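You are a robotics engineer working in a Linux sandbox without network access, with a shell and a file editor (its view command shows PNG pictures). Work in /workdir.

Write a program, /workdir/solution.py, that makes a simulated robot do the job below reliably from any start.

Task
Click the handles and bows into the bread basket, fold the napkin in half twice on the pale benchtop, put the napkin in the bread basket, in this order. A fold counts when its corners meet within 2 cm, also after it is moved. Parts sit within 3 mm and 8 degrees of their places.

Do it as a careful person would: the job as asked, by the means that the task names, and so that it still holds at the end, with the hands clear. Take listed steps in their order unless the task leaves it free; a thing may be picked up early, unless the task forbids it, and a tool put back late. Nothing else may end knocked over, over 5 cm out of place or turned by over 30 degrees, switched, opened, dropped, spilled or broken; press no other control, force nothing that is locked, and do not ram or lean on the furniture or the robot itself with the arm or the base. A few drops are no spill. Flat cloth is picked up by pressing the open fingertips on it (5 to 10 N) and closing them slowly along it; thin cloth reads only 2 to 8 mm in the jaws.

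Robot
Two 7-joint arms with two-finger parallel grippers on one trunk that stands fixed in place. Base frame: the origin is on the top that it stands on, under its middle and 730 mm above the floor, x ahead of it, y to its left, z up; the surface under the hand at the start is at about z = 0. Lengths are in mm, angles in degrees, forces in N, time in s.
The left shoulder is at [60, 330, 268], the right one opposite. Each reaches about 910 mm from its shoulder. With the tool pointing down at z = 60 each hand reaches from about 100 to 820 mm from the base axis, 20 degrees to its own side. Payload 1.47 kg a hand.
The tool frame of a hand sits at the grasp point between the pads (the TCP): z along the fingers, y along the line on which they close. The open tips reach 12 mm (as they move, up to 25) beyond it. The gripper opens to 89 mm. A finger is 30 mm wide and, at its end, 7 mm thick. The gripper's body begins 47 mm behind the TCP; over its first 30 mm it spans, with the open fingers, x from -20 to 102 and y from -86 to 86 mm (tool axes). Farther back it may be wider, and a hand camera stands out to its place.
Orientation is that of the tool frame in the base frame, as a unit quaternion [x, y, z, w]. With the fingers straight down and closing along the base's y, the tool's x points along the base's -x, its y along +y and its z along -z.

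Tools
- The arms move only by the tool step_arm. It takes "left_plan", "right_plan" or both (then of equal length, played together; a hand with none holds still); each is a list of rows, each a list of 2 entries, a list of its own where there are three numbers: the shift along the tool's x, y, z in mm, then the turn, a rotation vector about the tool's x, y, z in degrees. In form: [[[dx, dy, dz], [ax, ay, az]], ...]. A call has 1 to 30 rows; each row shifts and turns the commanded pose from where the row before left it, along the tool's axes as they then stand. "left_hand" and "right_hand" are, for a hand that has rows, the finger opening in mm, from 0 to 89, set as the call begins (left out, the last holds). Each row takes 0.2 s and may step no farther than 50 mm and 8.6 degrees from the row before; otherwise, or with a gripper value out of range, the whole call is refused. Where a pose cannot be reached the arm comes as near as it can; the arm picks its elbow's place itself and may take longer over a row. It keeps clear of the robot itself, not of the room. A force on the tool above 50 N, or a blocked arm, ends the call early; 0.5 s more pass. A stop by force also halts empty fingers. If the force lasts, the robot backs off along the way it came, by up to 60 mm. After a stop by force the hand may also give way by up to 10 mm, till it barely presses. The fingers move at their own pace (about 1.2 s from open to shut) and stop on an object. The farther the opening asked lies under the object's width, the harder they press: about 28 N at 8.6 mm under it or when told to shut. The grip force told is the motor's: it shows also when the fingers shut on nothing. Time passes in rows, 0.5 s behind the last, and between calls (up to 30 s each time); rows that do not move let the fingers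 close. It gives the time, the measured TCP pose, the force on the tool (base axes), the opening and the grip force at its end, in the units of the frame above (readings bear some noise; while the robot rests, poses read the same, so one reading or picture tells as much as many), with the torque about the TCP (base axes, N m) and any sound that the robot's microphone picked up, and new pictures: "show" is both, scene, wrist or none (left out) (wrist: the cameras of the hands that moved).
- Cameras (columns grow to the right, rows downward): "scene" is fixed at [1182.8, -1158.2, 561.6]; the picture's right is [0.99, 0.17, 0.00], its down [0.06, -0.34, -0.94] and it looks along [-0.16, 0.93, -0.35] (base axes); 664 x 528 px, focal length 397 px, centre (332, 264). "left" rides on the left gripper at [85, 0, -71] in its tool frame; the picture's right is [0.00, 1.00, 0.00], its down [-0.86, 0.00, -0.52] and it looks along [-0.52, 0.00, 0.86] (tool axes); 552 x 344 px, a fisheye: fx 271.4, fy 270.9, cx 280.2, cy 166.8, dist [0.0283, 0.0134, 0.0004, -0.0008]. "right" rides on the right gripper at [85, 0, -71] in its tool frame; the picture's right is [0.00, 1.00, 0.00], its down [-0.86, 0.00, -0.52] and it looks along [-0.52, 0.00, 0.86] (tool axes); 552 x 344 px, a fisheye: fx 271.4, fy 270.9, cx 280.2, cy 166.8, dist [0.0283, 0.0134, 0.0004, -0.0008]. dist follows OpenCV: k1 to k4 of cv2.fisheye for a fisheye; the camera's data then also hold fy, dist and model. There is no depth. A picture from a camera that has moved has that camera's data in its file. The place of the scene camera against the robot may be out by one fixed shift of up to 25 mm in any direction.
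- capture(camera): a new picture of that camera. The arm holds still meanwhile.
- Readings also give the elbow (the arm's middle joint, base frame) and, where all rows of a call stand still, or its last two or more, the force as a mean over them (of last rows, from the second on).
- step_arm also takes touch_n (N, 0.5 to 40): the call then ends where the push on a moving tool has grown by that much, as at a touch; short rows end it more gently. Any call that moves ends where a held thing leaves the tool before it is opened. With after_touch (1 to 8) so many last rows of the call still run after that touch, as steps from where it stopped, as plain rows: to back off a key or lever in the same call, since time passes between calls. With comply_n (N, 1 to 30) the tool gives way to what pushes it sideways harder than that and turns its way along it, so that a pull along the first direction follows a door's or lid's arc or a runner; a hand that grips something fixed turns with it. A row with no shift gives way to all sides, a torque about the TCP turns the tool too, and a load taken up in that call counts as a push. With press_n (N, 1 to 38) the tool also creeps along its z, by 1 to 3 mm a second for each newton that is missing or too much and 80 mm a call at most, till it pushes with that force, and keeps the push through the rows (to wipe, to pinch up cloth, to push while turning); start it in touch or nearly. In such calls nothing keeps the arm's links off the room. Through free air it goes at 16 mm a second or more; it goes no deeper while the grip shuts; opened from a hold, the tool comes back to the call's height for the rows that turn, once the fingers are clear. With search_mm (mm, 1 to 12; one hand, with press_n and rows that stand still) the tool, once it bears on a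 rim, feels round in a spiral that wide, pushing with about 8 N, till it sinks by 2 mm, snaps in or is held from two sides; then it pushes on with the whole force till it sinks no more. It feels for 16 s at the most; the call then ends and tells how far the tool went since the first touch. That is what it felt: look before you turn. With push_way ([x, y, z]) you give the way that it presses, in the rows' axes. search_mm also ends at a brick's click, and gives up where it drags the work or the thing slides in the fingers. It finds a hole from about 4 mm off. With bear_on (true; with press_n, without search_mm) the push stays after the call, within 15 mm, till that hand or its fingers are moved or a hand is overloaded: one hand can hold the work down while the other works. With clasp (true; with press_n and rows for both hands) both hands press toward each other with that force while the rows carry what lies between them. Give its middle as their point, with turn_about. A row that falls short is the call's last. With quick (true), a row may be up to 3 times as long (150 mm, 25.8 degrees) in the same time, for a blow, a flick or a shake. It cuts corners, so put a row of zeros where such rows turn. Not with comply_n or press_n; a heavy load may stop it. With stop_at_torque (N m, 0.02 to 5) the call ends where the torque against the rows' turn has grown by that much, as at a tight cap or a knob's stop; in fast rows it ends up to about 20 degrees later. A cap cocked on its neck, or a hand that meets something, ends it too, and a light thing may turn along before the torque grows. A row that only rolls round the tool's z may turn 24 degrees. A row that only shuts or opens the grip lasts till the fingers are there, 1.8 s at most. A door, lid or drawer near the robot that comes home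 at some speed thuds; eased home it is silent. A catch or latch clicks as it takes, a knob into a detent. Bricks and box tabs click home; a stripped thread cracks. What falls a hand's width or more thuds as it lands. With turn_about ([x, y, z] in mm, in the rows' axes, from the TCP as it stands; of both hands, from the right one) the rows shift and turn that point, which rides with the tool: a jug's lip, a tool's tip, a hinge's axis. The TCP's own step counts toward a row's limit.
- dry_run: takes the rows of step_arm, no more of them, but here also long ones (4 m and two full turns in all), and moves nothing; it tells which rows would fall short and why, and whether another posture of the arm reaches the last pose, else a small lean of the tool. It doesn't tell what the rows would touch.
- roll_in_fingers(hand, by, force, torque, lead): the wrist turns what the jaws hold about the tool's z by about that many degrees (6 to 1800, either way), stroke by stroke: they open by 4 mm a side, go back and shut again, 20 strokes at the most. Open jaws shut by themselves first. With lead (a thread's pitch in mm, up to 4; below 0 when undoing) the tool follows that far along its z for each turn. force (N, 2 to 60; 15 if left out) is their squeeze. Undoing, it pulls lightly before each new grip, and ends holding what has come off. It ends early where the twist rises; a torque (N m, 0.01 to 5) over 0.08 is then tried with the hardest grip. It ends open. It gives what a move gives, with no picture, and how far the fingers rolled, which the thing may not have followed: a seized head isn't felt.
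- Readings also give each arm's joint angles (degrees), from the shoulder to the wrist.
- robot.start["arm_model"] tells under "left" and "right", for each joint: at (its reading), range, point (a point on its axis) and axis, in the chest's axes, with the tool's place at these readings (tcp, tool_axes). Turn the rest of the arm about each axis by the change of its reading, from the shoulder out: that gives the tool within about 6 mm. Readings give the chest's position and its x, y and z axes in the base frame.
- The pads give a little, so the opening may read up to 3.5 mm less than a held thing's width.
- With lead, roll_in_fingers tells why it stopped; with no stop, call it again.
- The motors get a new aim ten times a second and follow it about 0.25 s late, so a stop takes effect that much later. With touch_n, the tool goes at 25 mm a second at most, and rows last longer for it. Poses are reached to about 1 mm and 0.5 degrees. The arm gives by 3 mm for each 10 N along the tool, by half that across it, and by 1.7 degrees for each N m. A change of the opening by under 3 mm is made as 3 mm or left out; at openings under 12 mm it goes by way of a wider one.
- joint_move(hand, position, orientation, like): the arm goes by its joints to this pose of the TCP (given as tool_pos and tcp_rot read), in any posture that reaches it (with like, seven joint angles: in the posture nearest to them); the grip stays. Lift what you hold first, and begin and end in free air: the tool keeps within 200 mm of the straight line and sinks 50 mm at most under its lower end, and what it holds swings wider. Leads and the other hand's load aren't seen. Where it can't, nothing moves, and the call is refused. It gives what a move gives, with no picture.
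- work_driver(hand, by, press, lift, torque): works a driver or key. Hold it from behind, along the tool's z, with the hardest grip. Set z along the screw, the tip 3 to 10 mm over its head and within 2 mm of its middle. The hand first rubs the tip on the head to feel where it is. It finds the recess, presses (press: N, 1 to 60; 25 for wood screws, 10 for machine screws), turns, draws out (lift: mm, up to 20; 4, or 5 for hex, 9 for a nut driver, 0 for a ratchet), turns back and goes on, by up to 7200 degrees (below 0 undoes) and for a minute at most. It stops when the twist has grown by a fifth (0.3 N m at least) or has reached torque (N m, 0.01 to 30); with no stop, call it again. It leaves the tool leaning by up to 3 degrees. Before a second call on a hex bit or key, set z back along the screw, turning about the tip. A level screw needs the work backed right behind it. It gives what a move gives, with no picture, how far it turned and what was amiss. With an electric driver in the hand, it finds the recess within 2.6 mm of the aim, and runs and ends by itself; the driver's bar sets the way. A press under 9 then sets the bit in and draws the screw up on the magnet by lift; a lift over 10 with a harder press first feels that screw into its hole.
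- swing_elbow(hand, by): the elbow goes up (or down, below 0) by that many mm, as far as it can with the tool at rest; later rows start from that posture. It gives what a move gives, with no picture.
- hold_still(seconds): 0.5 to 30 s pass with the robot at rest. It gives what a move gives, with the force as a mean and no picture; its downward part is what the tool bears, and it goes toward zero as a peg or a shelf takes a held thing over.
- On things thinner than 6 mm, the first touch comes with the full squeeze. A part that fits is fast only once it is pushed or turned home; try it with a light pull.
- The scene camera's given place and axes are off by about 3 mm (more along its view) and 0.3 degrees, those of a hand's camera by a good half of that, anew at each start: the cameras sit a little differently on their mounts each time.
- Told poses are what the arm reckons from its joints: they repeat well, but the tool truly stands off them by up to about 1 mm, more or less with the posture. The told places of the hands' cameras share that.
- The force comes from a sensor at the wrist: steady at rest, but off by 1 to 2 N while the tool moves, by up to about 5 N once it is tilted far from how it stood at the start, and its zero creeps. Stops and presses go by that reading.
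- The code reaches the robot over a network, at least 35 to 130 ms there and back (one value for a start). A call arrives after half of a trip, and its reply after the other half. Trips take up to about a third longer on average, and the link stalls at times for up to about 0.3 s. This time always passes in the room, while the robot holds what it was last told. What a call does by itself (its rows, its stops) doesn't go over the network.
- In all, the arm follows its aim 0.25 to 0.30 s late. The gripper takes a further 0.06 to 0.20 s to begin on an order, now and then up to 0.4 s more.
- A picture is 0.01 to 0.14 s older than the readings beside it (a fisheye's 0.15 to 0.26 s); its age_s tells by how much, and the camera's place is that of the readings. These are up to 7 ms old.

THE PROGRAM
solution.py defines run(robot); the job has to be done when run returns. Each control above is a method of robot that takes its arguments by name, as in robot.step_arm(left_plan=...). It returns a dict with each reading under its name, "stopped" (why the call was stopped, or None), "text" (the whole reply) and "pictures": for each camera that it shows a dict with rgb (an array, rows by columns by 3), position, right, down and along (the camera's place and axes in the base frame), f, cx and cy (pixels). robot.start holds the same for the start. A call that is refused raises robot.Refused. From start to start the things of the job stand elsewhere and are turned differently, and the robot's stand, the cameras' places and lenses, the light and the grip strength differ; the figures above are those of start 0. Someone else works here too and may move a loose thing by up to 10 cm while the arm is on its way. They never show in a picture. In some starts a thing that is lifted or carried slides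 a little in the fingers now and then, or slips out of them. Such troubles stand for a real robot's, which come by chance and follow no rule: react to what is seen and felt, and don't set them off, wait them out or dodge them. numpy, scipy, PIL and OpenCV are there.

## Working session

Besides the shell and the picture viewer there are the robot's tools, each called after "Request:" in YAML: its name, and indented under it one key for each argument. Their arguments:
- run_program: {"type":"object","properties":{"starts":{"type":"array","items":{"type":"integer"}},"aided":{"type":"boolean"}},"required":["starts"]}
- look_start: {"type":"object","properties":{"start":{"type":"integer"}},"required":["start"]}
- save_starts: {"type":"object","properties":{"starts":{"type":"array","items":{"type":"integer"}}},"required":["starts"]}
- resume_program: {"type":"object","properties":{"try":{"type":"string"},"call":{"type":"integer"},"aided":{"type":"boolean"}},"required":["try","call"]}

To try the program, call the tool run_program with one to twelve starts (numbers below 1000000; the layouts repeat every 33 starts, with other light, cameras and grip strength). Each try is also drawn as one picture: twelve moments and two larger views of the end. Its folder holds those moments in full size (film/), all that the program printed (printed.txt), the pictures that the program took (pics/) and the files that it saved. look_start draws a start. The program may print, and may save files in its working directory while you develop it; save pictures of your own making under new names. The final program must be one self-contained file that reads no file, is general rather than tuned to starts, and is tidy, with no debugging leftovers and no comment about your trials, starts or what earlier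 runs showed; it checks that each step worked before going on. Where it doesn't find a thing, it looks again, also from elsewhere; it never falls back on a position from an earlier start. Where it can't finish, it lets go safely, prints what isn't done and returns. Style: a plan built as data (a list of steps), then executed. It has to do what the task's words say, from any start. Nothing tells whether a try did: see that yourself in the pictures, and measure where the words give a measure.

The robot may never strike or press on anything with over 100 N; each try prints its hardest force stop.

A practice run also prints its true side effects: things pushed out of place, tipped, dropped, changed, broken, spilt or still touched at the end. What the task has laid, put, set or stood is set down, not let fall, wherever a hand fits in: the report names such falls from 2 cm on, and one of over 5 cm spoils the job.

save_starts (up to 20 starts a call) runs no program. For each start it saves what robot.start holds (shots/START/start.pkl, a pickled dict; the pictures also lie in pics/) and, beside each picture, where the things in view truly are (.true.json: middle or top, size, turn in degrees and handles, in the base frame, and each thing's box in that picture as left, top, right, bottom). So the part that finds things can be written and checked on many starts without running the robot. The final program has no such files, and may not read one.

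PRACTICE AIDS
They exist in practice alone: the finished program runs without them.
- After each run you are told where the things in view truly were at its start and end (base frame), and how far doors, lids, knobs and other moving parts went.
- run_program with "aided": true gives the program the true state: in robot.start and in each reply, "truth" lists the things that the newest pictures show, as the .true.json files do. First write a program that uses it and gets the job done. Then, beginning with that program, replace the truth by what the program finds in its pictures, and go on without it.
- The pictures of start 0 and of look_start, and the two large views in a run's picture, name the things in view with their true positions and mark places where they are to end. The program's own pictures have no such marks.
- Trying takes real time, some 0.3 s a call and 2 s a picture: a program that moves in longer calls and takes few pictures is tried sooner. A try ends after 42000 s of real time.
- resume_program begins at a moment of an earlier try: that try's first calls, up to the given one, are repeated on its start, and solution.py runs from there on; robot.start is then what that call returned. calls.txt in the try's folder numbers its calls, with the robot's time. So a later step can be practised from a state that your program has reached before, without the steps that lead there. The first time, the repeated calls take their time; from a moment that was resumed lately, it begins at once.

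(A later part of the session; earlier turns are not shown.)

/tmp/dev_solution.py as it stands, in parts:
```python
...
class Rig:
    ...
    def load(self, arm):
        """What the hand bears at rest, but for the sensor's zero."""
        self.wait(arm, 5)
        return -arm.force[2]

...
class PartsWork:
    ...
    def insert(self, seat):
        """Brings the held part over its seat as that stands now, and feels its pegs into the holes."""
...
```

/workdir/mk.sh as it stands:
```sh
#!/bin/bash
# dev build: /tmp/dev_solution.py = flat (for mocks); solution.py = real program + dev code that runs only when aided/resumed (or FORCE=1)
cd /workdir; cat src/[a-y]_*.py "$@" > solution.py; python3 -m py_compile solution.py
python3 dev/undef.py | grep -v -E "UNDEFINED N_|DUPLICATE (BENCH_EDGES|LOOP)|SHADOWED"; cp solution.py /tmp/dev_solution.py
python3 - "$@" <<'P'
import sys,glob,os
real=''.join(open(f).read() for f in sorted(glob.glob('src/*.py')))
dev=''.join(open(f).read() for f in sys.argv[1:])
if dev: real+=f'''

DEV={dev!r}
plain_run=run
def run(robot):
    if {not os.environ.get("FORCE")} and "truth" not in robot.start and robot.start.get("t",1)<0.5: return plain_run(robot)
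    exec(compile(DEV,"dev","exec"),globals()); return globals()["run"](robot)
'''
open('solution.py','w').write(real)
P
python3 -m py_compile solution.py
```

```bash
cd /workdir; cat runs/146_*/log.txt | cut -c1-300; cat src/m_napkin.py
```

```text
   basket home? 215 [274,55,0] 170 [-0.2,2.3]y-0.4
[{'name': 'bread basket', 'top': [274.0, 53.0, 5.0], 'size': [220.0, 220.0], 'yaw': 170.0}, {'name': 'bread basket', 'centre': [274.0, 53.0, 23.0], 'size': [250.0, 250.0, 46.0], 'yaw': 170.0, 'tilt': 0, 'foot_top_z': [0.0, 46.0]}]
   basket home? 250 [186,99,0] 136 [0.4,1.4]y0.1
[{'name': 'bread basket', 'top': [185.0, 98.0, 5.0], 'size': [220.0, 220.0], 'yaw': 136.0}, {'name': 'bread basket', 'centre': [185.0, 98.0, 23.0], 'size': [250.0, 250.0, 46.0], 'yaw': 136.0, 'tilt': 0, 'foot_top_z': [0.0, 46.0]}] False
cpu 4
# ---------------------------------------------------------------- handling the napkin

NARROW_PINCH = 32         # takes the top layer
DOUBLE_PINCH = 44         # takes two layers
WIDE_PINCH = 60           # takes all layers
PLEAT = 1.4, 13           # what the jaws read on a pleat, at least and at most
NESTED = 3, 5             # the same on two pleats, one right inside the other
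CREASED = 2.15, 5         # the same on a pleat across the first fold
ALL_LAYERS = 4.1, 10      # the same on the last fold, when that stands up between them
INSET = 16                # of a pinch at a corner: from one hem ...
LIP = 25                  # ... and from the hem that its ridge runs along
BROAD_LIP = 52            # leaves the corner flat, and a cuff that is heavy enough to fall open again
HEM_SPAN = 280            # between two hands that hold the ends of a hem
LONGEST_SPAN = 350
OPEN, TANGLED = 0.68, 0.28     # shares of its area that the napkin covers: at least, when it lies open, and at most, when tangled
# How much wider each try at a pinch is, and what the jaws have to read at least.
FIRMLY = (0, 1.75), (8, PLEAT[0]), (16, PLEAT[0])
LIGHTLY = (0, PLEAT[0]), (0, PLEAT[0]), (8, PLEAT[0])      # where layers beneath are to stay behind
# Ways of the hands, as depths from the bench's edge and heights. Drawn over the edge, a hem can't tuck under.
LAYING_OUT = [(130, 300), (70, 380), (-25, 350), (-25, 230), (90, 195), (240, 115), (287, 50)]
DANGLING = [(130, 370), (60, 370), (60, 320), (220, 160), (310, 50)]
FOLDING = [(90, 200), (-25, 195), (-25, 132), (45, 118), (140, 52), (160, 36)]
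# A way through the basket, as distances from its middle and heights.
OVER_THE_RIM = [(-160, 215), (-160, 150), (-90, 135), (-10, 105), (35, 55), (52, 40)]


class OutOfReach(Setback):
    """No way was found to begin a move, and nothing has been touched."""


class Pinch(NamedTuple):
    p: np.ndarray
    ridge: float          # heading of the pleat; it forms best along the weave
    width: float = NARROW_PINCH
    push: float = 7       # the harder, the more the layers beneath go along
    tries: tuple = FIRMLY

    def poses(self):
        return [Pose(at_height(self.p, tip_depth(self.width)), pointing(self.ridge + flip)) for flip in (0, 180)]


class Hold(NamedTuple):
    """How the napkin hangs between both hands."""
    facings: dict         # of the hands' cameras, from the bench's length
    span: float


def tilted(pose, vector):
    """The pose turned about the shut fingertips."""
    tip = pose.to_base([0, 0, tip_depth(0)])
    return Pose(tip + turn(vector) @ (pose.p - tip), turn(vector) @ pose.R)


class NapkinWork:
    """Spreads the napkin, folds it twice and lays it in the basket."""

    def __init__(self, scene):
        self.scene, self.rig = scene, scene.rig
        self.left, self.right = self.rig.arms
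        self.cloth = self.hem = None
        self.loose = None                      # once it is folded: the heading of its loose corners
        self.made = []                         # the moves toward opening it, since it was last folded or shaken out
        self.spent = []                        # where the last hand let go while the other held on
        self.balked = []                       # the hands in front and the wrings with which the arms did not get across the strip

    @property
    def free_arms(self):
        return [arm for arm in self.rig.arms if not arm.stays]

    @property
    def keeper(self):
        return next((arm for arm in self.rig.arms if arm.stays), None)

    def look(self, distance=420, shifts=in_a_row(-100, 0, 100)):
        """Finds the napkin as it lies now, with a hand that doesn't hold it; gives the views."""
        for place in self.scene.places(self.scene.napkin_at):
            with contextlib.suppress(Setback):
                views, target = [], place
                for _ in range(3):
                    views += self.rig.look(target, distance, shifts, self.free_arms)
                    self.cloth = Cloth(views, level(place, self.scene.yaw))
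                    self.scene.napkin_at = place = at_height(self.cloth.middle, 0)
                    if self.keeper or not len(self.cloth.cut):
                        break
                    target = at_height(place + self.cloth.cut[len(self.cloth.cut) // 2], 0) / 2
                return views
            if self.keeper:
                break
        raise Setback("the napkin is nowhere to be seen")

    def find_corners(self):
        """Looks at the napkin, and once more at each tip in front that fewer than two views show."""
        views, area = self.look(), self.scene.area
        if self.keeper and self.cloth.cover > OPEN:
            return []
        for tip in self.cloth.tips():
            patch = Plan(level(tip, 0), (40, 40), 10).points
            if area.to_own(tip)[1] < area.to_own(self.cloth.middle)[1] and sum(view.shows(patch) for view in views) < 2:
                with contextlib.suppress(Setback):
                    views += self.rig.look(tip, 330, in_a_row(-60, 60), self.free_arms)
        self.cloth = Cloth(views, self.cloth.plan.frame)
        return agreeing(views, self.cloth.plan.frame)

    # ---- pinching

    def gather(self, grips, width, push):
        """Presses the open fingertips on the cloth, draws them together and eases off."""
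        rig = self.rig
        rig.play({arm: [STILL] for arm in grips}, opening=width)
        rig.glide_all({arm: [pose.lifted_to(tip_depth(width) - 8)] for arm, pose in grips.items()}, stride=5, touch_n=4)
        rig.play({arm: [STILL] * 4 for arm in grips}, press_n=push)
        rig.play({arm: [STILL] * 2 for arm in grips}, opening=0, press_n=push)
        rig.glide_all({arm: [arm.pose.shifted((7 + 0.3 * push) * UP)] for arm in grips})

    def pinch(self, arm, pose, pinch):
        for wider, least in pinch.tries:
            self.rig.reach(arm, pose.shifted(35 * UP), opening=pinch.width + wider)
            self.gather({arm: pose}, pinch.width + wider, pinch.push)
            if least <= arm.opening < PLEAT[1]:
                return
            self.let_go([arm], pinch.width, rise=20)
        raise Setback("the fingers did not get hold of the napkin")

    def carry(self, paths, stride=22, **options):
        """Takes the napkin along some paths, past any pose that an arm falls short of."""
        stopped = self.rig.glide_all(paths, stride=stride, **options)
        if min(arm.opening for arm in paths) < EMPTY:
            raise Setback("the napkin has left the fingers")
        if stopped and "touch_n" not in options:
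            raise Setback(f"the napkin could not be carried: {stopped}")
        far = sum(norm(np.array([pose.p for pose in path]) - arm.pose.p) for arm, path in paths.items())
        if self.rig.fell_short and far.argmin() < len(far) - 1:
            self.carry({arm: path[far.argmin() + 1:] for arm, path in paths.items()}, stride, **options)

    def let_go(self, arms, opening=34, rise=70):
        opening = max(opening, *(min(arm.opening + 8, WIDE) for arm in arms))
        for _ in range(3):
            self.rig.play({arm: [STILL] * 2 for arm in arms}, opening=opening)
            if min(arm.opening for arm in arms) > opening - 6:
                break
            self.rig.glide_all({arm: [arm.pose.shifted(8 * UP)] for arm in arms})
        self.rig.glide_all({arm: [arm.pose.shifted(-rise * arm.pose.R[:, 2])] for arm in arms}, stride=20)
        for arm in arms:
            arm.stays = False

    def put_down(self):
        """Gets the empty hands out of the way, lays whatever hangs from the fingers on the bench and lets go."""
        rig, area = self.rig, self.scene.area
        for arm in rig.arms:
            arm.stays = EMPTY < arm.opening < 15
        for arm in rig.arms:
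            with contextlib.suppress(Setback):
                rig.park(arm)
        holding = [arm for arm in rig.arms if arm.stays]
        if holding:
            aside, depth, z = area.to_own(np.mean([arm.pose.p for arm in holding], 0))
            if z > 140 or depth < 20:
                self.scene.napkin_at = area.to_base([0, 160, 0])
                shift = area.R @ [np.clip(aside, -90, 90) - aside, 280 - depth, 0]
                starts = {arm: arm.pose for arm in holding}
                for share, height in ((0.1, 370), (0.6, 370), (0.8, 220)):
                    rig.glide_all({arm: [pose.shifted(share * shift).lifted_to(height)] for arm, pose in starts.items()}, stride=22)
                rig.glide_all({arm: [self.clear(pose.shifted(shift).lifted_to(60))] for arm, pose in starts.items()}, stride=5, touch_n=12)
            self.let_go(holding)

    def clear(self, pose):
        """The pose, raised till the hand touches nothing that stands on the bench."""
        return pose if self.fits([pose], 36) else self.clear(pose.shifted(8 * UP))

    def fits(self, poses, opening):
        """Whether the hand touches nothing in these poses but the bench or the basket's floor."""
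        poses = [pose.lifted_to(max(pose.p[2], 35)) if self.scene.basket_gap(pose.p) < 0 else pose for pose in poses]
        return all(room(pose, opening, self.rig.boxes) > 5 for pose in poses)

    # ---- with one hand

    def take_single(self, pinches, route):
        """Takes the napkin at the handiest of some pinches, given with their costs; route yields ways on, with theirs."""
        def ways(pinch):
            for arm, pose in itertools.product(self.rig.arms, pinch.poses()):
                if self.fits([pose], pinch.width) and np.isfinite(arm.strain(pose)):
                    yield from cheapest((cost + arm.strain(pose.lifted_to(LOW_TRAVEL_Z), pose, *onward), (arm, pinch, pose, onward))
                                        for cost, onward in route(arm, pose) if self.fits(between(pose, *onward), 30))[:1]

        for _, (arm, pinch, pose, onward) in best_first(pinches, ways):
            if self.rig.try_travel(arm, pose, *onward):
                self.pinch(arm, pose, pinch)
                return arm, onward
        raise OutOfReach("no hand can take the napkin where it lies")

    def draw_out(self, ends):
        """Draws a bundle by its nearest end to where both hands get at it, no part of it past the bench's edge, and holds on."""
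        area = self.scene.area
        front = area.to_own(self.cloth.outline)[:, 1].min()

        def route(arm, pose):
            depth = max(50, area.to_own(pose.p)[1] - front + 25)
            for (cost, aside), twist in itertools.product(enumerate((125, 70)), (0, 45, -45)):
                end = Pose(area.to_base([aside * arm.side, depth, 50]), turn([0, 0, twist]) @ pose.R)
                yield 2 * cost + abs(twist) / 45, [pose.lifted_to(65), end]

        pinches = [(area.to_own(end.p)[1] / 25 + end.doubt / 3, end.pinch(self.cloth.middle)) for end in ends]
        arm, onward = self.take_single(pinches, route)
        self.carry({arm: onward})
        self.scene.napkin_at = onward[1].p + 150 * unit(onward[0].p - onward[1].p)
        arm.stays, self.spent = True, []

    def draw_aside(self, corners):
        """Draws the open napkin by a front corner, away from what keeps a hand off the other one."""
        area = self.scene.area

        def goal(p):
            return area.to_base([135 * np.sign(area.to_own(p)[0]), 55, 45])

        pinches = [corner_pinch(corner, corner.p - np.sign(area.to_own(corner.p)[0]) * area.R[:, 0])
                   for corner in corners if corner.score > 0.94 and area.to_own(corner.p)[1] < 90]
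        pinches = [(-apart(pinch.p, goal(pinch.p)) / 5, pinch) for pinch in pinches if abs(area.to_own(pinch.p)[0]) < 115]
        arm, onward = self.take_single(pinches, lambda arm, pose: [(0, [pose.lifted_to(45), Pose(goal(pose.p), pose.R)])])
        self.lay({arm: onward}, 1)

    def dangle(self, ends):
        """Hangs the napkin from its top layer alone, so that tangles fall out, draws it out on the bench and holds on."""
        def route(arm, pose):
            facing = heading(-pose.R[:, 0]) - self.scene.yaw
            for span, twist in itertools.product((200, 40), (0, 90, -90)):
                yield (200 - span) / 100 + abs(twist) / 45, [pose.lifted_to(300), *self.track(arm, facing + twist, -span / 2, DANGLING[:3]),
                                                             *self.track(arm, facing + twist, span, DANGLING[3:])]

        def cost(end):
            return end.doubt if self.loose is None else abs(wrap(heading(end.p - self.cloth.middle) - self.loose)) / 10

        pinches = [(cost(end), end.pinch(self.cloth.middle, deeper=25)) for end in ends]
        arm, onward = self.take_single(pinches + [(15, self.cloth.pinch_near(self.cloth.middle))], route)
        self.loose, self.made, self.scene.napkin_at = None, [], self.scene.area.to_base([0, 170, 0])
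        self.carry({arm: onward}, stride=18)
        arm.stays, self.spent = True, []

    # ---- with both hands

    def eased(self, arm, pose, axis):
        """The pose, leant about an axis as far as eases the arm; upright where the fingertips are near the bench."""
        leant = {lean: tilted(pose, lean * axis) for lean in (range(-45, 46, 15) if pose.p[2] > 40 else [0])}
        return next(best_first([(2 + (lean / 28) ** 2, lean) for lean in leant],
                               lambda lean: [(min(arm.strain(leant[lean]), 1e3) - 2, leant[lean])]))[1]

    def track(self, arm, facing, span, stops):
        """A hand's poses through some depths and heights over the work area."""
        area = self.scene.area
        poses = [area.carrying(Pose(np.array([arm.side * span / 2, depth, z]), pointing(facing))) for depth, z in stops]
        return [self.clear(self.eased(arm, pose, area.R[:, 0])) for pose in poses]

    def abreast(self, hold, stops):
        return {arm: self.track(arm, hold.facings[arm], hold.span, stops) for arm in self.rig.arms}

    def ways_abreast(self, grips, stops, wrings):
        """Yields the costs, paths and holds with which both hands can go from some grips through some stops."""
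        arms = self.rig.arms
        left, right = (grips[arm][0].p for arm in arms)
        twist, span, middle = wrap(self.scene.yaw - heading(left - right)), apart(left, right), (left + right) / 2
        centre, halfway = at_height((middle + self.scene.area.to_base([0, stops[0][0], 0])) / 2, 0), turn([0, 0, twist / 2])

        def ways(option):
< truncated lines 269-388 >
...           promising = is_flat or self.hem and hangs[-1:] != [self.hang_by_hem]
            moves = [(promising, self.hang_by_hem, self.hem),
                     (self.draw_aside not in self.made[-2:], self.draw_aside, corners),
                     (len(hangs) > 2 and {self.hang_on, self.hang_by_side}.isdisjoint(hangs[-2:]), self.hang_by_side, neighbours),
                     (self.hem, self.hang_by_hem, self.hem),
                     (True, self.hang_by_pair, neighbours + others)]
        elif self.loose is not None:
            loose = self.loose_corners()
            moves = [(self.scene.basket_gap(self.cloth.middle) > 0, self.hang_by_hem if len(loose) == 2 else self.peel, loose)]
        else:
            moves = [(True, self.hang_by_pair, neighbours),
                     (self.draw_out not in self.made[-2:], self.draw_out, ends),
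                     (True, self.hang_by_pair, others)]
        return [move for fitting, *move in moves if fitting] + [(self.dangle, ends)]

    def spread(self):
        """Hangs the napkin from corner after corner, till it has hung from a straight hem and shows the opposite one straight."""
        self.scene.forget_heap()
        self.rig.flip_cost = 6
        for _ in range(12):
            corners = self.find_corners()
            self.hem = front_hem(self.cloth, corners, self.scene.yaw) if self.cloth.cover > OPEN else None
            straight = [move == self.hang_by_hem for move in [None] + self.made]
            if self.hem and flat_behind(self.cloth, self.hem) and all(straight[-1 if is_neat(self.hem) else -3:]):
                return
            if self.rig.is_late:
                break
            for move, *arguments in self.next_moves(corners):
                with contextlib.suppress(OutOfReach):
                    move(*arguments)
                    self.made.append(move)
                    break
            else:
                break
        self.hem = None

    def check_spread(self):
        if not self.hem:
            raise Setback("the napkin would not open out")

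    def fold(self, hold, longest):
        """Draws the line that the napkin hangs from taut, so that the halves fall flat together, and lays them on their side."""
        self.scene.napkin_at = self.scene.area.to_base([0, 95, 0])
        self.lay(self.abreast(self.draw_taut(hold, FOLDING[0], longest, stride=1), FOLDING[1:]), 2)

    def fold_once(self):
        """Lifts the napkin by the ends of its centre line."""
        self.made = []
        ends = [self.cloth.centre_line_end(*corners) for corners in (self.hem, self.hem[::-1])]
        hold = self.take_pair(self.or_farther_in(*(Pinch(p, heading(ends[0] - ends[1])) for p in ends)), FOLDING)
        self.loose = self.scene.yaw - 90
        self.fold(hold, hold.span + 16)

    def way_across(self, middle, span, front, wring, skew):
        """How both hands come to a line across the strip, lift it by that and turn abreast; with the hold that they then have.

        The hand behind stands askew to the line and turns by the wring less than that does, for its wrist may not get round."""
        paths, facings = {}, {arm: 90 + 90 * arm.side + (skew - front.side * wring) * (arm is not front) for arm in self.rig.arms}
        hold = Hold(facings, span - wring / 3.5)
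        for arm, side in ((front, -1), (self.rig.other(front), 1)):
            pose = middle.carrying(Pose(np.array([0, side * span / 2, tip_depth(DOUBLE_PINCH)]), pointing(-90 * side + skew * (side > 0))))
            halfway = Pose(turned(middle, [0, 0, 45 * front.side]).to_base([0, side * hold.span / 2, 200]),
                           turn([0, 0, front.side * (45 - wring / 2 * (side > 0))]) @ pose.R)
            paths[arm] = [pose.shifted(100 * arm.side * middle.R[:, 0] + 20 * pose.R[:, 0]).lifted_to(LOW_TRAVEL_Z), pose.lifted_to(85), pose,
                          pose.lifted_to(195), halfway, *self.track(arm, facings[arm], hold.span, FOLDING)]
        return paths, hold

    def stand_across(self, middle, span):
        """Brings both hands to either side of a line across the strip; gives the one in front, a way on for both and their hold."""
        rig = self.rig

        @functools.cache
        def ways(option):
            paths, hold = self.way_across(middle, span, *option)
            return [(rig.strain(paths), (*option[:2], paths, hold))]

        for _ in range(6):
            options = [(wring / 15 + abs(skew) / 2 + sum(6 * (arm is front) + 30 * (arm is front and other == wring) for arm, other in self.balked),
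                        (front, wring, skew)) for front, wring, skew in itertools.product(rig.arms, (0, 30, 45, 60, 75, 90), (0, 7, -7, 15, -15))]
            for _, (front, wring, paths, hold) in itertools.islice(best_first(options, ways), 1):
                with contextlib.suppress(Setback):
                    if rig.try_travel(front, paths[front][0], onward=paths[front]):
                        rig.reach(front, paths[front][0])
                        rig.swing_to(rig.other(front), *paths[rig.other(front)])
                        if rig.can_glide(paths):
                            return front, paths, hold
                self.balked.append((front, wring))
        raise OutOfReach("the two hands do not get at the strip")

    def smooth(self, middle):
        """Presses the shut fingers on the strip to both sides of a pleat and draws that out."""
        rig = self.rig

        def poses(aside, z):
            return {arm: [Pose(middle.to_base([arm.side * aside, 0, z or arm.pose.p[2]]), arm.pose.R)] for arm in rig.arms}

        rig.glide_all({arm: [arm.pose.shifted(92 * arm.side * middle.R[:, 0])] + pose for arm, pose in poses(92, 45).items()}, opening=0)
        rig.glide_all(poses(92, tip_depth(0) - 8), stride=5, touch_n=4)
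        rig.play({arm: [STILL] * 4 for arm in rig.arms}, press_n=4)
        rig.glide_all(poses(126, None), stride=10, press_n=4)
        rig.glide_all(poses(126, LOW_TRAVEL_Z))

    def fold_again(self):
        """The same across the middle of the strip; the hands take it anew if they don't feel both layers."""
        rig = self.rig
        for tries_left in (2, 1, 0):
            strip, size = self.cloth.rectangle(self.scene.yaw)
            hems, crease = (self.cloth.halfway(strip.to_base([0, side * (size[1] / 2 - 25), 0]), heading(strip.R[:, 0])) for side in (-1, 1))
            middle = level(at_height((hems + crease) / 2, 0), heading(crease - hems) - 90)
            front, paths, hold = self.stand_across(middle, size[1] - 23)
            rig.glide_all({arm: [path[1], path[2].lifted_to(45)] for arm, path in paths.items()}, stride=15, opening=DOUBLE_PINCH)
            self.gather({arm: path[2] for arm, path in paths.items()}, DOUBLE_PINCH, push=20)
            if self.has_both_layers(front) or not tries_left:
                break
            self.let_go(rig.arms, rise=45)
            self.smooth(middle)
            self.check_strip()
        self.carry({arm: path[3:6] for arm, path in paths.items()}, stride=15)
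        self.loose = self.scene.yaw - 90 + 45 * front.side
        self.fold(hold, max(hold.span + 16, size[1] - 19))
        rig.glide_all({arm: [arm.pose.shifted(60 * arm.side * self.scene.area.R[:, 0]).lifted_to(LOW_TRAVEL_Z)] for arm in paths})

    def has_both_layers(self, front):
        return NESTED[0] <= front.opening < NESTED[1] and CREASED[0] < self.rig.other(front).opening < CREASED[1]

    def take_by_fold(self, line):
        """One finger comes down behind the last fold, so that this stands up between them; gives the arm and its way along a line."""
        self.look(330, in_a_row(-60, 60))
        square, size = self.cloth.rectangle(self.scene.yaw + 90)
        pinch = Pinch(square.to_base([size[0] / 2 - 18, 0, 0]), heading(square.R[:, 1]), WIDE_PINCH, push=16)

        def route(arm, pose):
            grip = Pose(np.zeros(3), square.R.T @ pose.R)
            yield 0, [pose.lifted_to(190), *(line.carrying(grip.shifted([x, 0, z] - 15 * grip.R[:, 0])) for x, z in OVER_THE_RIM)]

        return self.take_single([(0, pinch)], route)

    def put_in_basket(self):
        """Takes the folded napkin by its last fold and draws it into the basket over the front rim."""
        self.scene.find_basket()
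        line = self.scene.basket.carrying(level([0, 0, 0], 90))
        arm, onward = self.take_by_fold(line)
        for _ in range(3):
            if not ALL_LAYERS[0] < arm.opening < ALL_LAYERS[1]:
                self.let_go([arm])
                arm, onward = self.take_by_fold(line)
        self.scene.napkin_at = line.p
        self.lay({arm: onward}, 3)

    def lay(self, paths, pause):
        """Carries the hanging napkin along some paths, lets it come to rest after some of their poses, and lets go."""
        self.carry({arm: path[:pause] for arm, path in paths.items()}, stride=15)
        self.rig.play({arm: [STILL] * 3 for arm in paths})
        self.carry({arm: path[pause:] for arm, path in paths.items()}, stride=15)
        self.let_go(list(paths))

    def loose_corners(self):
        """Of the rectangle that the folded napkin fills; the left one first."""
        frame, size = self.cloth.rectangle(self.scene.yaw)
        outward = [np.array([x, y, 0]) for x in (1, -1) for y in (-1, 1)]
        return [Corner(frame.to_base(out * at_height(size, 0) / 2), heading(-frame.R @ out), 0, 1)
                for out in outward if unit(frame.R @ out) @ way(self.loose) > 0.6]

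    def check_shape(self, length, most_share, most_notch, even_for):
        """Makes sure that the napkin lies as a full rectangle, with even checks for some way from its loose corners.

        A layer out of line enlarges the rectangle, leaves a notch or breaks the checks."""
        self.look(330, in_a_row(-60, 60))
        frame, size = self.cloth.rectangle(self.scene.yaw)
        corners = self.loose_corners()
        notch = max(apart(corner.p, self.cloth.outline).min() for corner in corners)
        shares = size / [length, NAPKIN / 2]
        if shares.min() < 0.96 or shares.max() > most_share or notch > most_notch or self.cloth.area < 0.88 * size.prod():
            raise Setback(f"the layers do not lie in line: the napkin measures {size.round()}, with a notch of {notch:.0f}")
        points, uneven = self.cloth.unevenness(frame, size)
        if any(uneven[apart(points, corner.p) < even_for].max() > 1.1 for corner in corners):
            raise Setback("the top layer is wrinkled or falls short of the others")

    def check_strip(self):
        self.check_shape(NAPKIN, most_share=1.066, most_notch=14, even_for=60)

    def check_square(self):
        self.check_shape(NAPKIN / 2, most_share=1.085, most_notch=8.5, even_for=NAPKIN)

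    def check_in_basket(self):
        self.scene.find_basket()
        self.check_shape(NAPKIN / 2, most_share=1.11, most_notch=11, even_for=80)
        if self.scene.basket_gap(self.cloth.outline).max() > -10:
            raise Setback("the napkin is not well inside the basket")


# ---------------------------------------------------------------- choosing where to take the napkin

class End(NamedTuple):
    """A corner of the napkin, or a tip of its outline that may hide one."""
    p: np.ndarray
    doubt: float
    corner: Corner = None
    tip_pinch: Pinch = None

    def pinch(self, toward, deeper=0):
        return corner_pinch(self.corner, toward, INSET + deeper, LIP + deeper) if self.corner else self.tip_pinch


def corner_pinch(corner, toward, inset=INSET, lip=LIP):
    """The pinch has its ridge along the hem that leads toward a place."""
    side = 1 if wrap(heading(toward - corner.p) - corner.inward) > 0 else -1
    along, inward = corner.inward + 45 * side, corner.inward - 45 * side
    return Pinch(corner.p + inset * way(along) + lip * way(inward), along)


def top_pinch(corner, toward):
    """At a corner of the folded napkin; the fingers keep off the hems, so that they touch the top layer only."""
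    return corner_pinch(corner, toward, INSET + 10, BROAD_LIP)._replace(tries=LIGHTLY)


def loose_ends(cloth, corners, area):
    ends = [End(corner.p, 100 * max(0, 0.975 - corner.score), corner) for corner in corners[:4]]
    ends += [End(p, 9, None, cloth.pinch_near(p)) for p in cloth.tips() if all(apart(p, end.p) > 50 for end in ends)]
    return [end for end in ends if area.to_own(end.pinch(cloth.middle).p)[1] > 15]


def pinch_pairs(ends, is_open):
    """Pairs of pinches with their costs: those at what seem to be neighbouring corners, and the others.

    A bundle has opposite corners at its two ends, and their neighbours along its sides."""
    neighbours, others = [], []
    for a, b in itertools.permutations(ends, 2):
        alike = a.corner and b.corner and a.corner.parity == b.corner.parity
        least, most = (190, 335) if is_open else (110, 255)
        if apart(a.p, b.p) > least:
            (others if alike or apart(a.p, b.p) > most else neighbours).append((a.doubt + b.doubt, (a.pinch(b.p), b.pinch(a.p))))
    return neighbours, [(cost + 15, pair) for cost, pair in others]


def next_pinches(ends, held, spent):
    """Pinches, with their costs, for a hand to join the one that holds on.

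    After a hang, a corner lies free at the far end; a bundle that has been drawn out has them along its sides."""
    def cost(end):
        far = min(apart(end.p, p) for p in [held] + spent)
        if spent:
            return end.doubt + max(0, HEM_SPAN - far) / 15 if far > 80 and apart(end.p, held) > 160 else np.inf
        return end.doubt + 15 * (far > 235) if far > 110 else np.inf

    return [(cost(end), end.pinch(held)) for end in ends]


def front_hem(cloth, corners, yaw):
    """The left and the right corner, as seen from the bulk of the cloth, of the hem in front, if that lies straight."""
    for left, right in itertools.permutations(corners, 2):
        along = heading(left.p - right.p)
        if (abs(apart(left.p, right.p) - NAPKIN) < 24 and min(left.score, right.score) > 0.92
                and max(abs(wrap(left.inward - along - 135)), abs(wrap(right.inward - along - 45)), abs(wrap(along - yaw)) / 2) < 20
                and apart(np.linspace(left.p, right.p, 20)[:, None], cloth.outline).min(1).max() < 25):
            return left, right
    return None


def is_neat(hem):
    """Whether neither corner of a hem curls up."""
    left, right = hem
    return left.parity != right.parity and apart(left.p, right.p) > NAPKIN - 3 and min(left.score, right.score) > 0.95


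def flat_behind(cloth, hem):
    """Whether a good half of the napkin lies flat and whole behind a hem."""
    left, right = (corner.p for corner in hem)
    frame, half = level((left + right) / 2, heading(left - right)), apart(left, right) / 2
    rim = frame.to_base([(side * half, depth, 0) for side in (1, -1) for depth in range(0, 220, 20)] + [(x, 0, 0) for x in range(-120, 121, 40)])
    return cloth.cover > 0.8 and half > NAPKIN / 2 - 6 and apart(rim[:, None], cloth.outline).min(1).max() < 18
```

```bash
cd /workdir && ./mk.sh && cp solution.py dev/final_b.py && rm -rf dev/src27 && cp -r src dev/src27; ls -d runs/1[2-3]* | sed 's/_.*//' | uniq -c | tr '\n' ' '; echo; cat dev/ga.py | cut -c1-420; for f in runs/13[5-9]*/log.txt; do echo $f $(wc -l < $f); done | tr '\n' ' '
```

```text
checked
      1 runs/120      12 runs/121       1 runs/122       1 runs/123       1 runs/124      12 runs/125      10 runs/126      12 runs/127       1 runs/128      12 runs/129       1 runs/130       1 runs/131       1 runs/132       1 runs/133       1 runs/134       1 runs/135      12 runs/136       1 runs/137       1 runs/138       1 runs/139 
WALL=[time.time()+3.75*3600]
_c4=Rig.call
def _wall(self,control,**a):
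    if time.time()>WALL[0]: WALL[0]=1e12; raise TimeoutError('wall')
    return _c4(self,control,**a)
Rig.call=_wall
def truegap(rig):
    for l in LOG[::-1][:6]:
        t=find(l['truth'],'napkin')
        if t: return gaps(np.array(t[0]['own_corners']))
    return [-1]
@logged
def run(robot):
    global N_
    import traceback
    rig=Rig(robot); sc=Scene(rig); W=PartsWork(sc); N=N_=NapkinWork(sc); napkin_log(N); del N.lay; plan=make_plan(sc,W,N); LIMIT[0]=3400
    OUT['checks']=[]; w0=time.time(); first=[1]
    def checked(name,step):
        def check():
            n=len(LOG); ok=False
            try: step.check(); ok=True
            finally:
                g=truegap(rig); print('  '+name,sorted(g)[1] if name=='FOLD1' and len(g)>1 else max(g),ok,'t%.0f n%d wall%.0f'%(rig.reply['t'],len(LOG),time.time()-w0))
                OUT['checks'].append(dict(name=name,gap=max(g),gaps=g,ok=ok,loose=N.loose,yaw=sc.yaw,basket=tuple(sc.basket),wide=LOG[n:],close=[]))
        return step._replace(check=check)
    def traced(step):
        def work():
            if first and step.goal.startswith('spread'):
                first.clear(); print('NAPKIN',rig.reply['t'],ints(rig.bench.to_own([a.base for a in rig.arms]+[sc.area.p,sc.basket.p])),'wall%.0f'%(time.time()-w0))
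            TAG[0]='v'
            try: step.work()
            except (ValueError,IndexError): traceback.print_exc(file=sys.stdout); raise
        return step._replace(work=work)
    plan[7:]=[checked(n,s) for n,s in zip(('FOLD1','FOLD2','BASKET'),plan[7:])]
    undone=execute(rig,[traced(s) for s in plan]); print('LEFT',[s.goal for s in undone],rig.reply['t'])
    if undone:
        with contextlib.suppress(Setback): W.let_go()
runs/136_start170/log.txt 331 runs/136_start173/log.txt 378 runs/136_start175/log.txt 368 runs/136_start177/log.txt 212 runs/136_start179/log.txt 158 runs/136_start181/log.txt 185 runs/136_start183/log.txt 377 runs/136_start184/log.txt 202 runs/136_start188/log.txt 371 runs/136_start191/log.txt 388 runs/136_start193/log.txt 353 runs/136_start197/log.txt 374 
```

```bash
cd /workdir && grep -n "def gaps" -A6 dev/*.py | head -12; for r in 129 136; do for f in runs/${r}_*/log.txt; do echo -n "$(basename $(dirname $f)): "; grep -E "^  (FOLD1|FOLD2|BASKET)" $f | awk '{printf "%s=%s%s ", substr($1,length($1)), $2, ($3=="True"?"+":"-")}'; echo; done; done; ls -la runs/136_start177/ runs/129_*/out.pkl | head -30; nproc; free -g
```

```text
dev/nlog.py:1:def gaps(c):
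dev/nlog.py-2-    d=norm(c[:,None]-c); return d[np.triu_indices(4,1)].round().astype(int).tolist()
dev/nlog.py-3-def wrapm(obj,name,after=None,before=None):
dev/nlog.py-4-    f=getattr(obj,name)
dev/nlog.py-5-    def g(*a,**k):
dev/nlog.py-6-        if before: before(*a,**k)
dev/nlog.py-7-        r=f(*a,**k)
--
dev/nv.py:29:def gaps(c):
dev/nv.py-30-    d=norm(c[:,None]-c); return d[np.triu_indices(4,1)].round().astype(int).tolist()
129_start101: 
129_start113: 
129_start116: 
129_start118: 
129_start119: 
129_start121: 
129_start128: 
129_start131: 
129_start136: 
129_start151: 
129_start152: 
129_start162: 
136_start170: 1=4+ 2=11+ T=36- 1=13+ 2=14+ T=24- 1=3+ 2=5+ T=4+ 
136_start173: 1=10+ 1=3+ 2=7+ T=39- 1=4+ 2=21- 1=10+ 
136_start175: 1=12+ 2=10+ T=56- 1=5+ 1=4+ 2=61+ T=19- 
136_start177: 1=13+ 2=24- 1=8+ 2=17- 1=5+ 2=7+ T=6+ 
136_start179: 1=7+ 2=8+ T=13- 1=6+ 2=10+ T=7+ 
136_start181: 1=4+ 2=13+ T=12+ 
136_start183: 1=9+ 2=15- 1=15- 1=7+ 2=21- 
136_start184: 
136_start188: 1=6+ 1=2+ 1=9+ 
136_start191: 1=6+ 2=40- 1=5+ 2=10+ T=25- 
136_start193: 
136_start197: 1=8- 1=5+ 2=26- 1=9+ 2=34- 1=6+ 2=34- 1=8+ 2=31- 
-rw-r--r-- 1 agent agent    5 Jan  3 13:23 runs/129_start101/out.pkl
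-rw-r--r-- 1 agent agent    5 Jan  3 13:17 runs/129_start113/out.pkl
-rw-r--r-- 1 agent agent    5 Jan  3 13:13 runs/129_start116/out.pkl
-rw-r--r-- 1 agent agent    5 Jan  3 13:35 runs/129_start118/out.pkl
-rw-r--r-- 1 agent agent    5 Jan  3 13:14 runs/129_start119/out.pkl
-rw-r--r-- 1 agent agent    5 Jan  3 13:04 runs/129_start121/out.pkl
-rw-r--r-- 1 agent agent    5 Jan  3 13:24 runs/129_start128/out.pkl
-rw-r--r-- 1 agent agent    5 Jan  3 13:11 runs/129_start131/out.pkl
-rw-r--r-- 1 agent agent    5 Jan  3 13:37 runs/129_start136/out.pkl
-rw-r--r-- 1 agent agent    5 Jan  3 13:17 runs/129_start151/out.pkl
-rw-r--r-- 1 agent agent    5 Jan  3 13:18 runs/129_start152/out.pkl
-rw-r--r-- 1 agent agent    5 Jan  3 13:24 runs/129_start162/out.pkl

runs/136_start177/:
total 235452
drwxr-xr-x   4 agent agent      4096 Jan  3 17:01 .
drwxr-xr-x 397 agent agent     16384 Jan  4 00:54 ..
-rw-r--r--   1 agent agent 114722837 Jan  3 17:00 calls.pkl
-rw-r--r--   1 agent agent     25965 Jan  1  1970 calls.txt
drwxr-xr-x   2 agent agent      4096 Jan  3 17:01 film
-rw-r--r--   1 agent agent   1392463 Jan  1  1970 film.png
-rw-r--r--   1 agent agent 108704100 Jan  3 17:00 log.pkl
-rw-r--r--   1 agent agent     10809 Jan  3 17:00 log.txt
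-rw-r--r--   1 agent agent  16024487 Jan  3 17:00 out.pkl
drwxr-xr-x   2 agent agent     20480 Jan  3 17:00 pics
-rw-r--r--   1 agent agent         0 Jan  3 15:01 printed.txt
-rw-r--r--   1 agent agent    149168 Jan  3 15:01 solution.py
2
               total        used        free      shared  buff/cache   available
Mem:               3           0           3           0           0           3
Swap:              0           0           0
```

```bash
cd /workdir && sed -n 130,250p src/h_scene.py; for s in 200 211 219 205 209; do echo "== $s"; grep -v "done: click\|setback (click" runs/140_start$s/printed.txt | cut -c1-150; done
```

```text
            if min(board, basket) > 0.35:
                break
        self.napkin_at = middle.p
        with contextlib.suppress(Setback):
            pose, size = Cloth(views, middle, (1200, 640), 2).rectangle(self.yaw)
            self.napkin_at, self.heap = pose.p, Box(pose, (*size / 2, 40))
        self.mark()
        self.find_board()
        self.tell_sides(self.find_basket())
        self.home = self.basket
        for arm in sorted(self.rig.arms, key=lambda arm: arm.parked):
            views = []
            for yaw, distance in ((0, 240), (120, 330), (240, 280)):
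                with contextlib.suppress(Setback):
                    views += self.rig.look(at_height(self.basket.p, RIM_Z), distance, arms=[arm], yaws=range(yaw, yaw + 90, 30))
            arm.mount = true_mount(views, self.basket)

    def check_found(self):
        if self.basket_gap(self.board.p) < 50:
            raise Setback("the basket and the board are not told apart")

    def find(self, name, edges, last, turns, distance, **how):
        """The pose of a thing and a view from right above it."""
        places = self.places(last.p)
        while places and len(places) < 12:
            place = places.pop(0)
            with contextlib.suppress(Setback):
                views = self.rig.look(place, distance, **how)
                pose, score = locate(views, edges, Pose(place, last.R), (700, 700), turns)
                if score > 0.35 and apart(pose.p, place) < 50:
                    return pose, views
                places[:0] = [pose.p] if score > 0.35 else []
            distance = 340
        raise Setback(f"the {name} is nowhere to be seen")

    def find_board(self, **how):
        self.board, views = self.find("handle board", BOARD_EDGES, self.board, np.arange(0, 360, 4), 270, **how)
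        self.mark()
        return views

    def find_basket(self, **how):
        last = self.basket
        self.basket, views = self.find("basket", BASKET_EDGES, last, np.arange(-45, 45, 3), 330, shifts=((0, -40), (0, 60)), **how)
        if norm(turn_of(last.R.T @ self.basket.R)) > 15:
            self.tell_sides(views)
        self.mark()
        return views

    def tell_sides(self, views):
        """Tells which way round the square basket stands, by the holes that are still empty."""
        holes = [p for seat in SEATS if seat not in self.filled for p in seat.place.to_base(seat.kind.pegs)]
        self.basket = max((turned(self.basket, [0, 0, yaw]) for yaw in (0, 90, 180, 270)),
                          key=lambda pose: sum(dark_spot(views, pose.to_base(p))[1] for p in holes))
        self.mark()

    def find_seat(self, seat, arm, yaw):
        """Finds the basket and then, from close by, where exactly a seat's holes are."""
        try:
            self.find_basket(arms=[arm])
        except Setback:
            self.find_basket()
        holes = self.basket.to_base(seat.place.to_base(seat.kind.pegs))
        with contextlib.suppress(Setback):
            views = self.rig.look(holes.mean(0), 210, arms=[arm], yaws=yaw + np.array([0, -30, 30, -60, 60]))
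            spots, depths = zip(*(dark_spot(views, p) for p in holes))
            if min(depths) > DARK:
                self.basket = self.basket.shifted(np.mean(spots - holes, 0))

    def find_racked(self, **how):
        """Finds the board; a handle stands in its rack where no hole is seen empty. Of holes out of view nothing new is known."""
        views = self.find_board(**how)
        depths = [max(dark_spot(views, p)[1] for p in self.board.carrying(place).to_base(HANDLE.pegs)) for place in self.rack]
        self.racked = [place for place, depth in zip(self.rack, depths)
                       if depth < 0.4 and (depth > 0 or any(place is known for known in self.racked))]
        self.mark()

    def fallen_handle_near(self, place, distance, reach, least):
        views = self.rig.look(place, distance, SWEEP if distance > 250 else CLOSE_UP)
        for view, seat in itertools.product(views, self.filled):
            view.hide(self.basket.carrying(seat.place).to_base(seat.kind.shape))
        guesses = [locate([view], ARCH_EDGES, level(place, 0), (2 * reach, 2 * reach), np.arange(0, 360, 10))[0] for view in views]
        handle, score = max((handle_at(views, guess) for guess in guesses), key=lambda found: found[1])
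        if score < 0.45 and self.basket_gap(place) < 50:
            leaning, likeness = leaning_handle(views, self.basket)
            if likeness > least + 0.25:
                return leaning
        if score < (0.3 if self.basket_gap(handle.p) < 0 else least):
            raise Setback("no handle lies there")
        return handle

    def find_fallen_handle(self, *first):
        """It is plain to see on the bench, less so in the basket, and faint on the board's wood."""
        self.find_basket()
        plain = [(place, 280, 0.4) for place in self.places(*first, self.board.p, self.basket.p)]
        for place, reach, least in plain + [(self.basket.p, 140, 0.27), (self.board.p, 140, 0.2)]:
            with contextlib.suppress(Setback):
                handle = self.fallen_handle_near(place, 310, reach, least)
                return self.fallen_handle_near(at_height(handle.p, 0), 230, 80, least)
        raise Setback("the fallen handle is nowhere to be seen")

    def look_at_bows(self, place, distance):
        """Brings the loose bows round a place up to date; gives the bows, loose or not, that are close to it."""
        views = self.rig.look(place, distance, SWEEP if distance > 250 else CLOSE_UP)
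        seen = [bow for bow in bows_in(views) if apart(bow.p, place) < 0.7 * distance]
        seated = [self.basket.to_base(seat.place.p) for seat in self.filled]
        self.bows = [bow for bow in self.bows if apart(bow.p, place) > 0.25 * distance and all(apart(bow.p, new.p) > 20 for new in seen)]
        self.bows += [bow for bow in seen if all(norm(bow.p - p) > 30 for p in seated)]
        self.mark()
        return [bow for bow in seen if apart(bow.p, place) < 60]

    def find_bows(self, *first):
        """Looks round till it knows of a loose bow."""
        for place in self.places(*first, self.board.to_base([60, 0, 0]), self.basket.p):
            if not self.bows:
                with contextlib.suppress(Setback):
                    self.look_at_bows(place, 320)
        if not self.bows:
            raise Setback("no loose bow is to be seen")


== 200
done: find the things on the bench
done: spread the napkin
done: fold the napkin in half
done: fold it in half again
done: lay it in the basket
== 211
done: find the things on the bench
done: spread the napkin
done: fold the napkin in half
done: fold it in half again
setback (lay it in the basket): the layers do not lie in line: the napkin measures [180. 308.], with a notch of 51
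done: spread the napkin
done: fold the napkin in half
done: fold it in half again
done: lay it in the basket
== 219
done: find the things on the bench
done: spread the napkin
done: fold the napkin in half
setback (fold it in half again): the layers do not lie in line: the napkin measures [168. 165.], with a notch of 12
done: spread the napkin
done: fold the napkin in half
setback (fold it in half again): the top layer is wrinkled or falls short of the others
done: spread the napkin
setback (fold the napkin in half): the layers do not lie in line: the napkin measures [325. 165.], with a notch of 15
setback (spread the napkin): the napkin is nowhere to be seen
setback (spread the napkin): the napkin could not be carried: stopped in row 16 (right hand): the arm was blocked (upper arm on something outside); th
done: spread the napkin
done: fold the napkin in half
done: fold it in half again
setback (lay it in the basket): the top layer is wrinkled or falls short of the others
done: spread the napkin
done: fold the napkin in half
done: fold it in half again
done: lay it in the basket
== 205
done: find the things on the bench
done: spread the napkin
setback (fold the napkin in half): the top layer is wrinkled or falls short of the others
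done: spread the napkin
done: fold the napkin in half
setback (fold it in half again): the layers do not lie in line: the napkin measures [168. 162.], with a notch of 7
done: spread the napkin
done: fold the napkin in half
done: fold it in half again
done: lay it in the basket
== 209
done: find the things on the bench
setback (spread the napkin): the fingers did not get hold of the napkin
done: spread the napkin
done: fold the napkin in half
done: fold it in half again
done: lay it in the basket
```

```bash
cd /workdir && python3 - <<'P'
import pickle,glob,numpy as np,sys
sys.path.insert(0,'/tmp')
for f in sorted(glob.glob('runs/136_*/out.pkl')):
    try: o=pickle.load(open(f,'rb'))
    except Exception as e: print(f,e); continue
    for c in o.get('checks',[]):
        if c['name']!='FOLD1' and (c['ok'] or c['name']=='BASKET'):
            t=[t for l in c['wide'] for t in l['truth'] if t['name']=='napkin']
            if not t: continue
            k=np.array(t[-1]['own_corners']); m=np.array(t[-1].get('centre',t[-1].get('middle')))
            a=np.radians(c['yaw']); R=np.array([[np.cos(a),-np.sin(a),0],[np.sin(a),np.cos(a),0],[0,0,1]])
            q=(k-[m[0],m[1],0])@R; q=q[np.argsort(q[:,2],kind='stable')]
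            print(f[9:17],c['name'],c['ok'],c['gap'],q.round().astype(int).tolist())
P
```

```text
start170 FOLD2 True 11 [[69, -67, 1], [76, -71, 1], [78, -73, 2], [78, -71, 3]]
start170 BASKET False 36 [[81, -77, 6], [73, -57, 8], [57, -89, 9], [66, -84, 10]]
start170 FOLD2 True 14 [[77, -69, 1], [79, -73, 2], [72, -72, 3], [78, -68, 15]]
start170 BASKET False 24 [[70, -80, 6], [73, -78, 8], [69, -79, 8], [76, -59, 16]]
start170 FOLD2 True 5 [[77, -68, 1], [80, -70, 2], [75, -71, 2], [80, -68, 3]]
start170 BASKET True 4 [[74, -76, 6], [72, -73, 7], [75, -72, 8], [73, -73, 9]]
start173 FOLD2 True 7 [[79, -68, 1], [75, -74, 2], [76, -71, 4], [76, -71, 6]]
start173 BASKET False 39 [[85, -56, 7], [88, -51, 8], [73, -87, 11], [69, -57, 12]]
start175 FOLD2 True 10 [[79, -67, 1], [71, -72, 1], [79, -75, 1], [79, -71, 2]]
start175 BASKET False 56 [[73, -82, 6], [64, -86, 6], [88, -38, 6], [65, -89, 7]]
start175 FOLD2 True 61 [[71, -76, 1], [54, -21, 1], [79, -76, 2], [82, -67, 3]]
start175 BASKET False 19 [[71, -79, 6], [68, -79, 6], [76, -78, 7], [76, -63, 12]]
start177 FOLD2 True 7 [[78, -68, 1], [75, -72, 1], [79, -70, 4], [79, -70, 7]]
start177 BASKET True 6 [[74, -75, 6], [73, -74, 7], [76, -71, 9], [74, -73, 12]]
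start179 FOLD2 True 8 [[72, -77, 1], [66, -78, 1], [69, -84, 2], [66, -81, 3]]
start179 BASKET False 13 [[74, -78, 6], [70, -75, 7], [72, -81, 7], [72, -68, 9]]
start179 FOLD2 True 10 [[77, -68, 1], [73, -77, 2], [74, -76, 2], [73, -74, 4]]
start179 BASKET True 7 [[71, -75, 6], [75, -74, 7], [76, -73, 8], [76, -72, 9]]
start181 FOLD2 True 13 [[79, -68, 1], [78, -63, 1], [83, -67, 4], [84, -60, 10]]
start181 BASKET True 12 [[72, -73, 6], [74, -73, 7], [77, -72, 10], [65, -75, 11]]
start191 FOLD2 True 10 [[73, -71, 1], [70, -74, 2], [72, -78, 2], [74, -80, 4]]
start191 BASKET False 25 [[81, -59, 7], [83, -60, 7], [84, -63, 9], [71, -80, 13]]
```

```bash
cd /workdir && python3 - <<'P'
import glob,cv2,numpy as np
rows=[]
for s in (205,209,200,211):
    fs=sorted(glob.glob(f'runs/140_start{s}/pics/*.png'),key=lambda f:int(f.split('/')[-1].split('_')[0]))[-2:]
    rows.append(np.vstack([cv2.resize(cv2.imread(f)[10:210,x0:x0+220],None,fx=2.2,fy=2.2,interpolation=cv2.INTER_CUBIC) for f,x0 in zip(fs,(215,125))]))
cv2.imwrite('v/endcmp.png',np.hstack(rows))
P
ls runs/140_start205/film
```

```text
00_0s.png
01_74s.png
02_129s.png
03_266s.png
04_503s.png
05_703s.png
06_964s.png
07_1190s.png
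08_1638s.png
09_2235s.png
10_2479s.png
11_2814s.png
```

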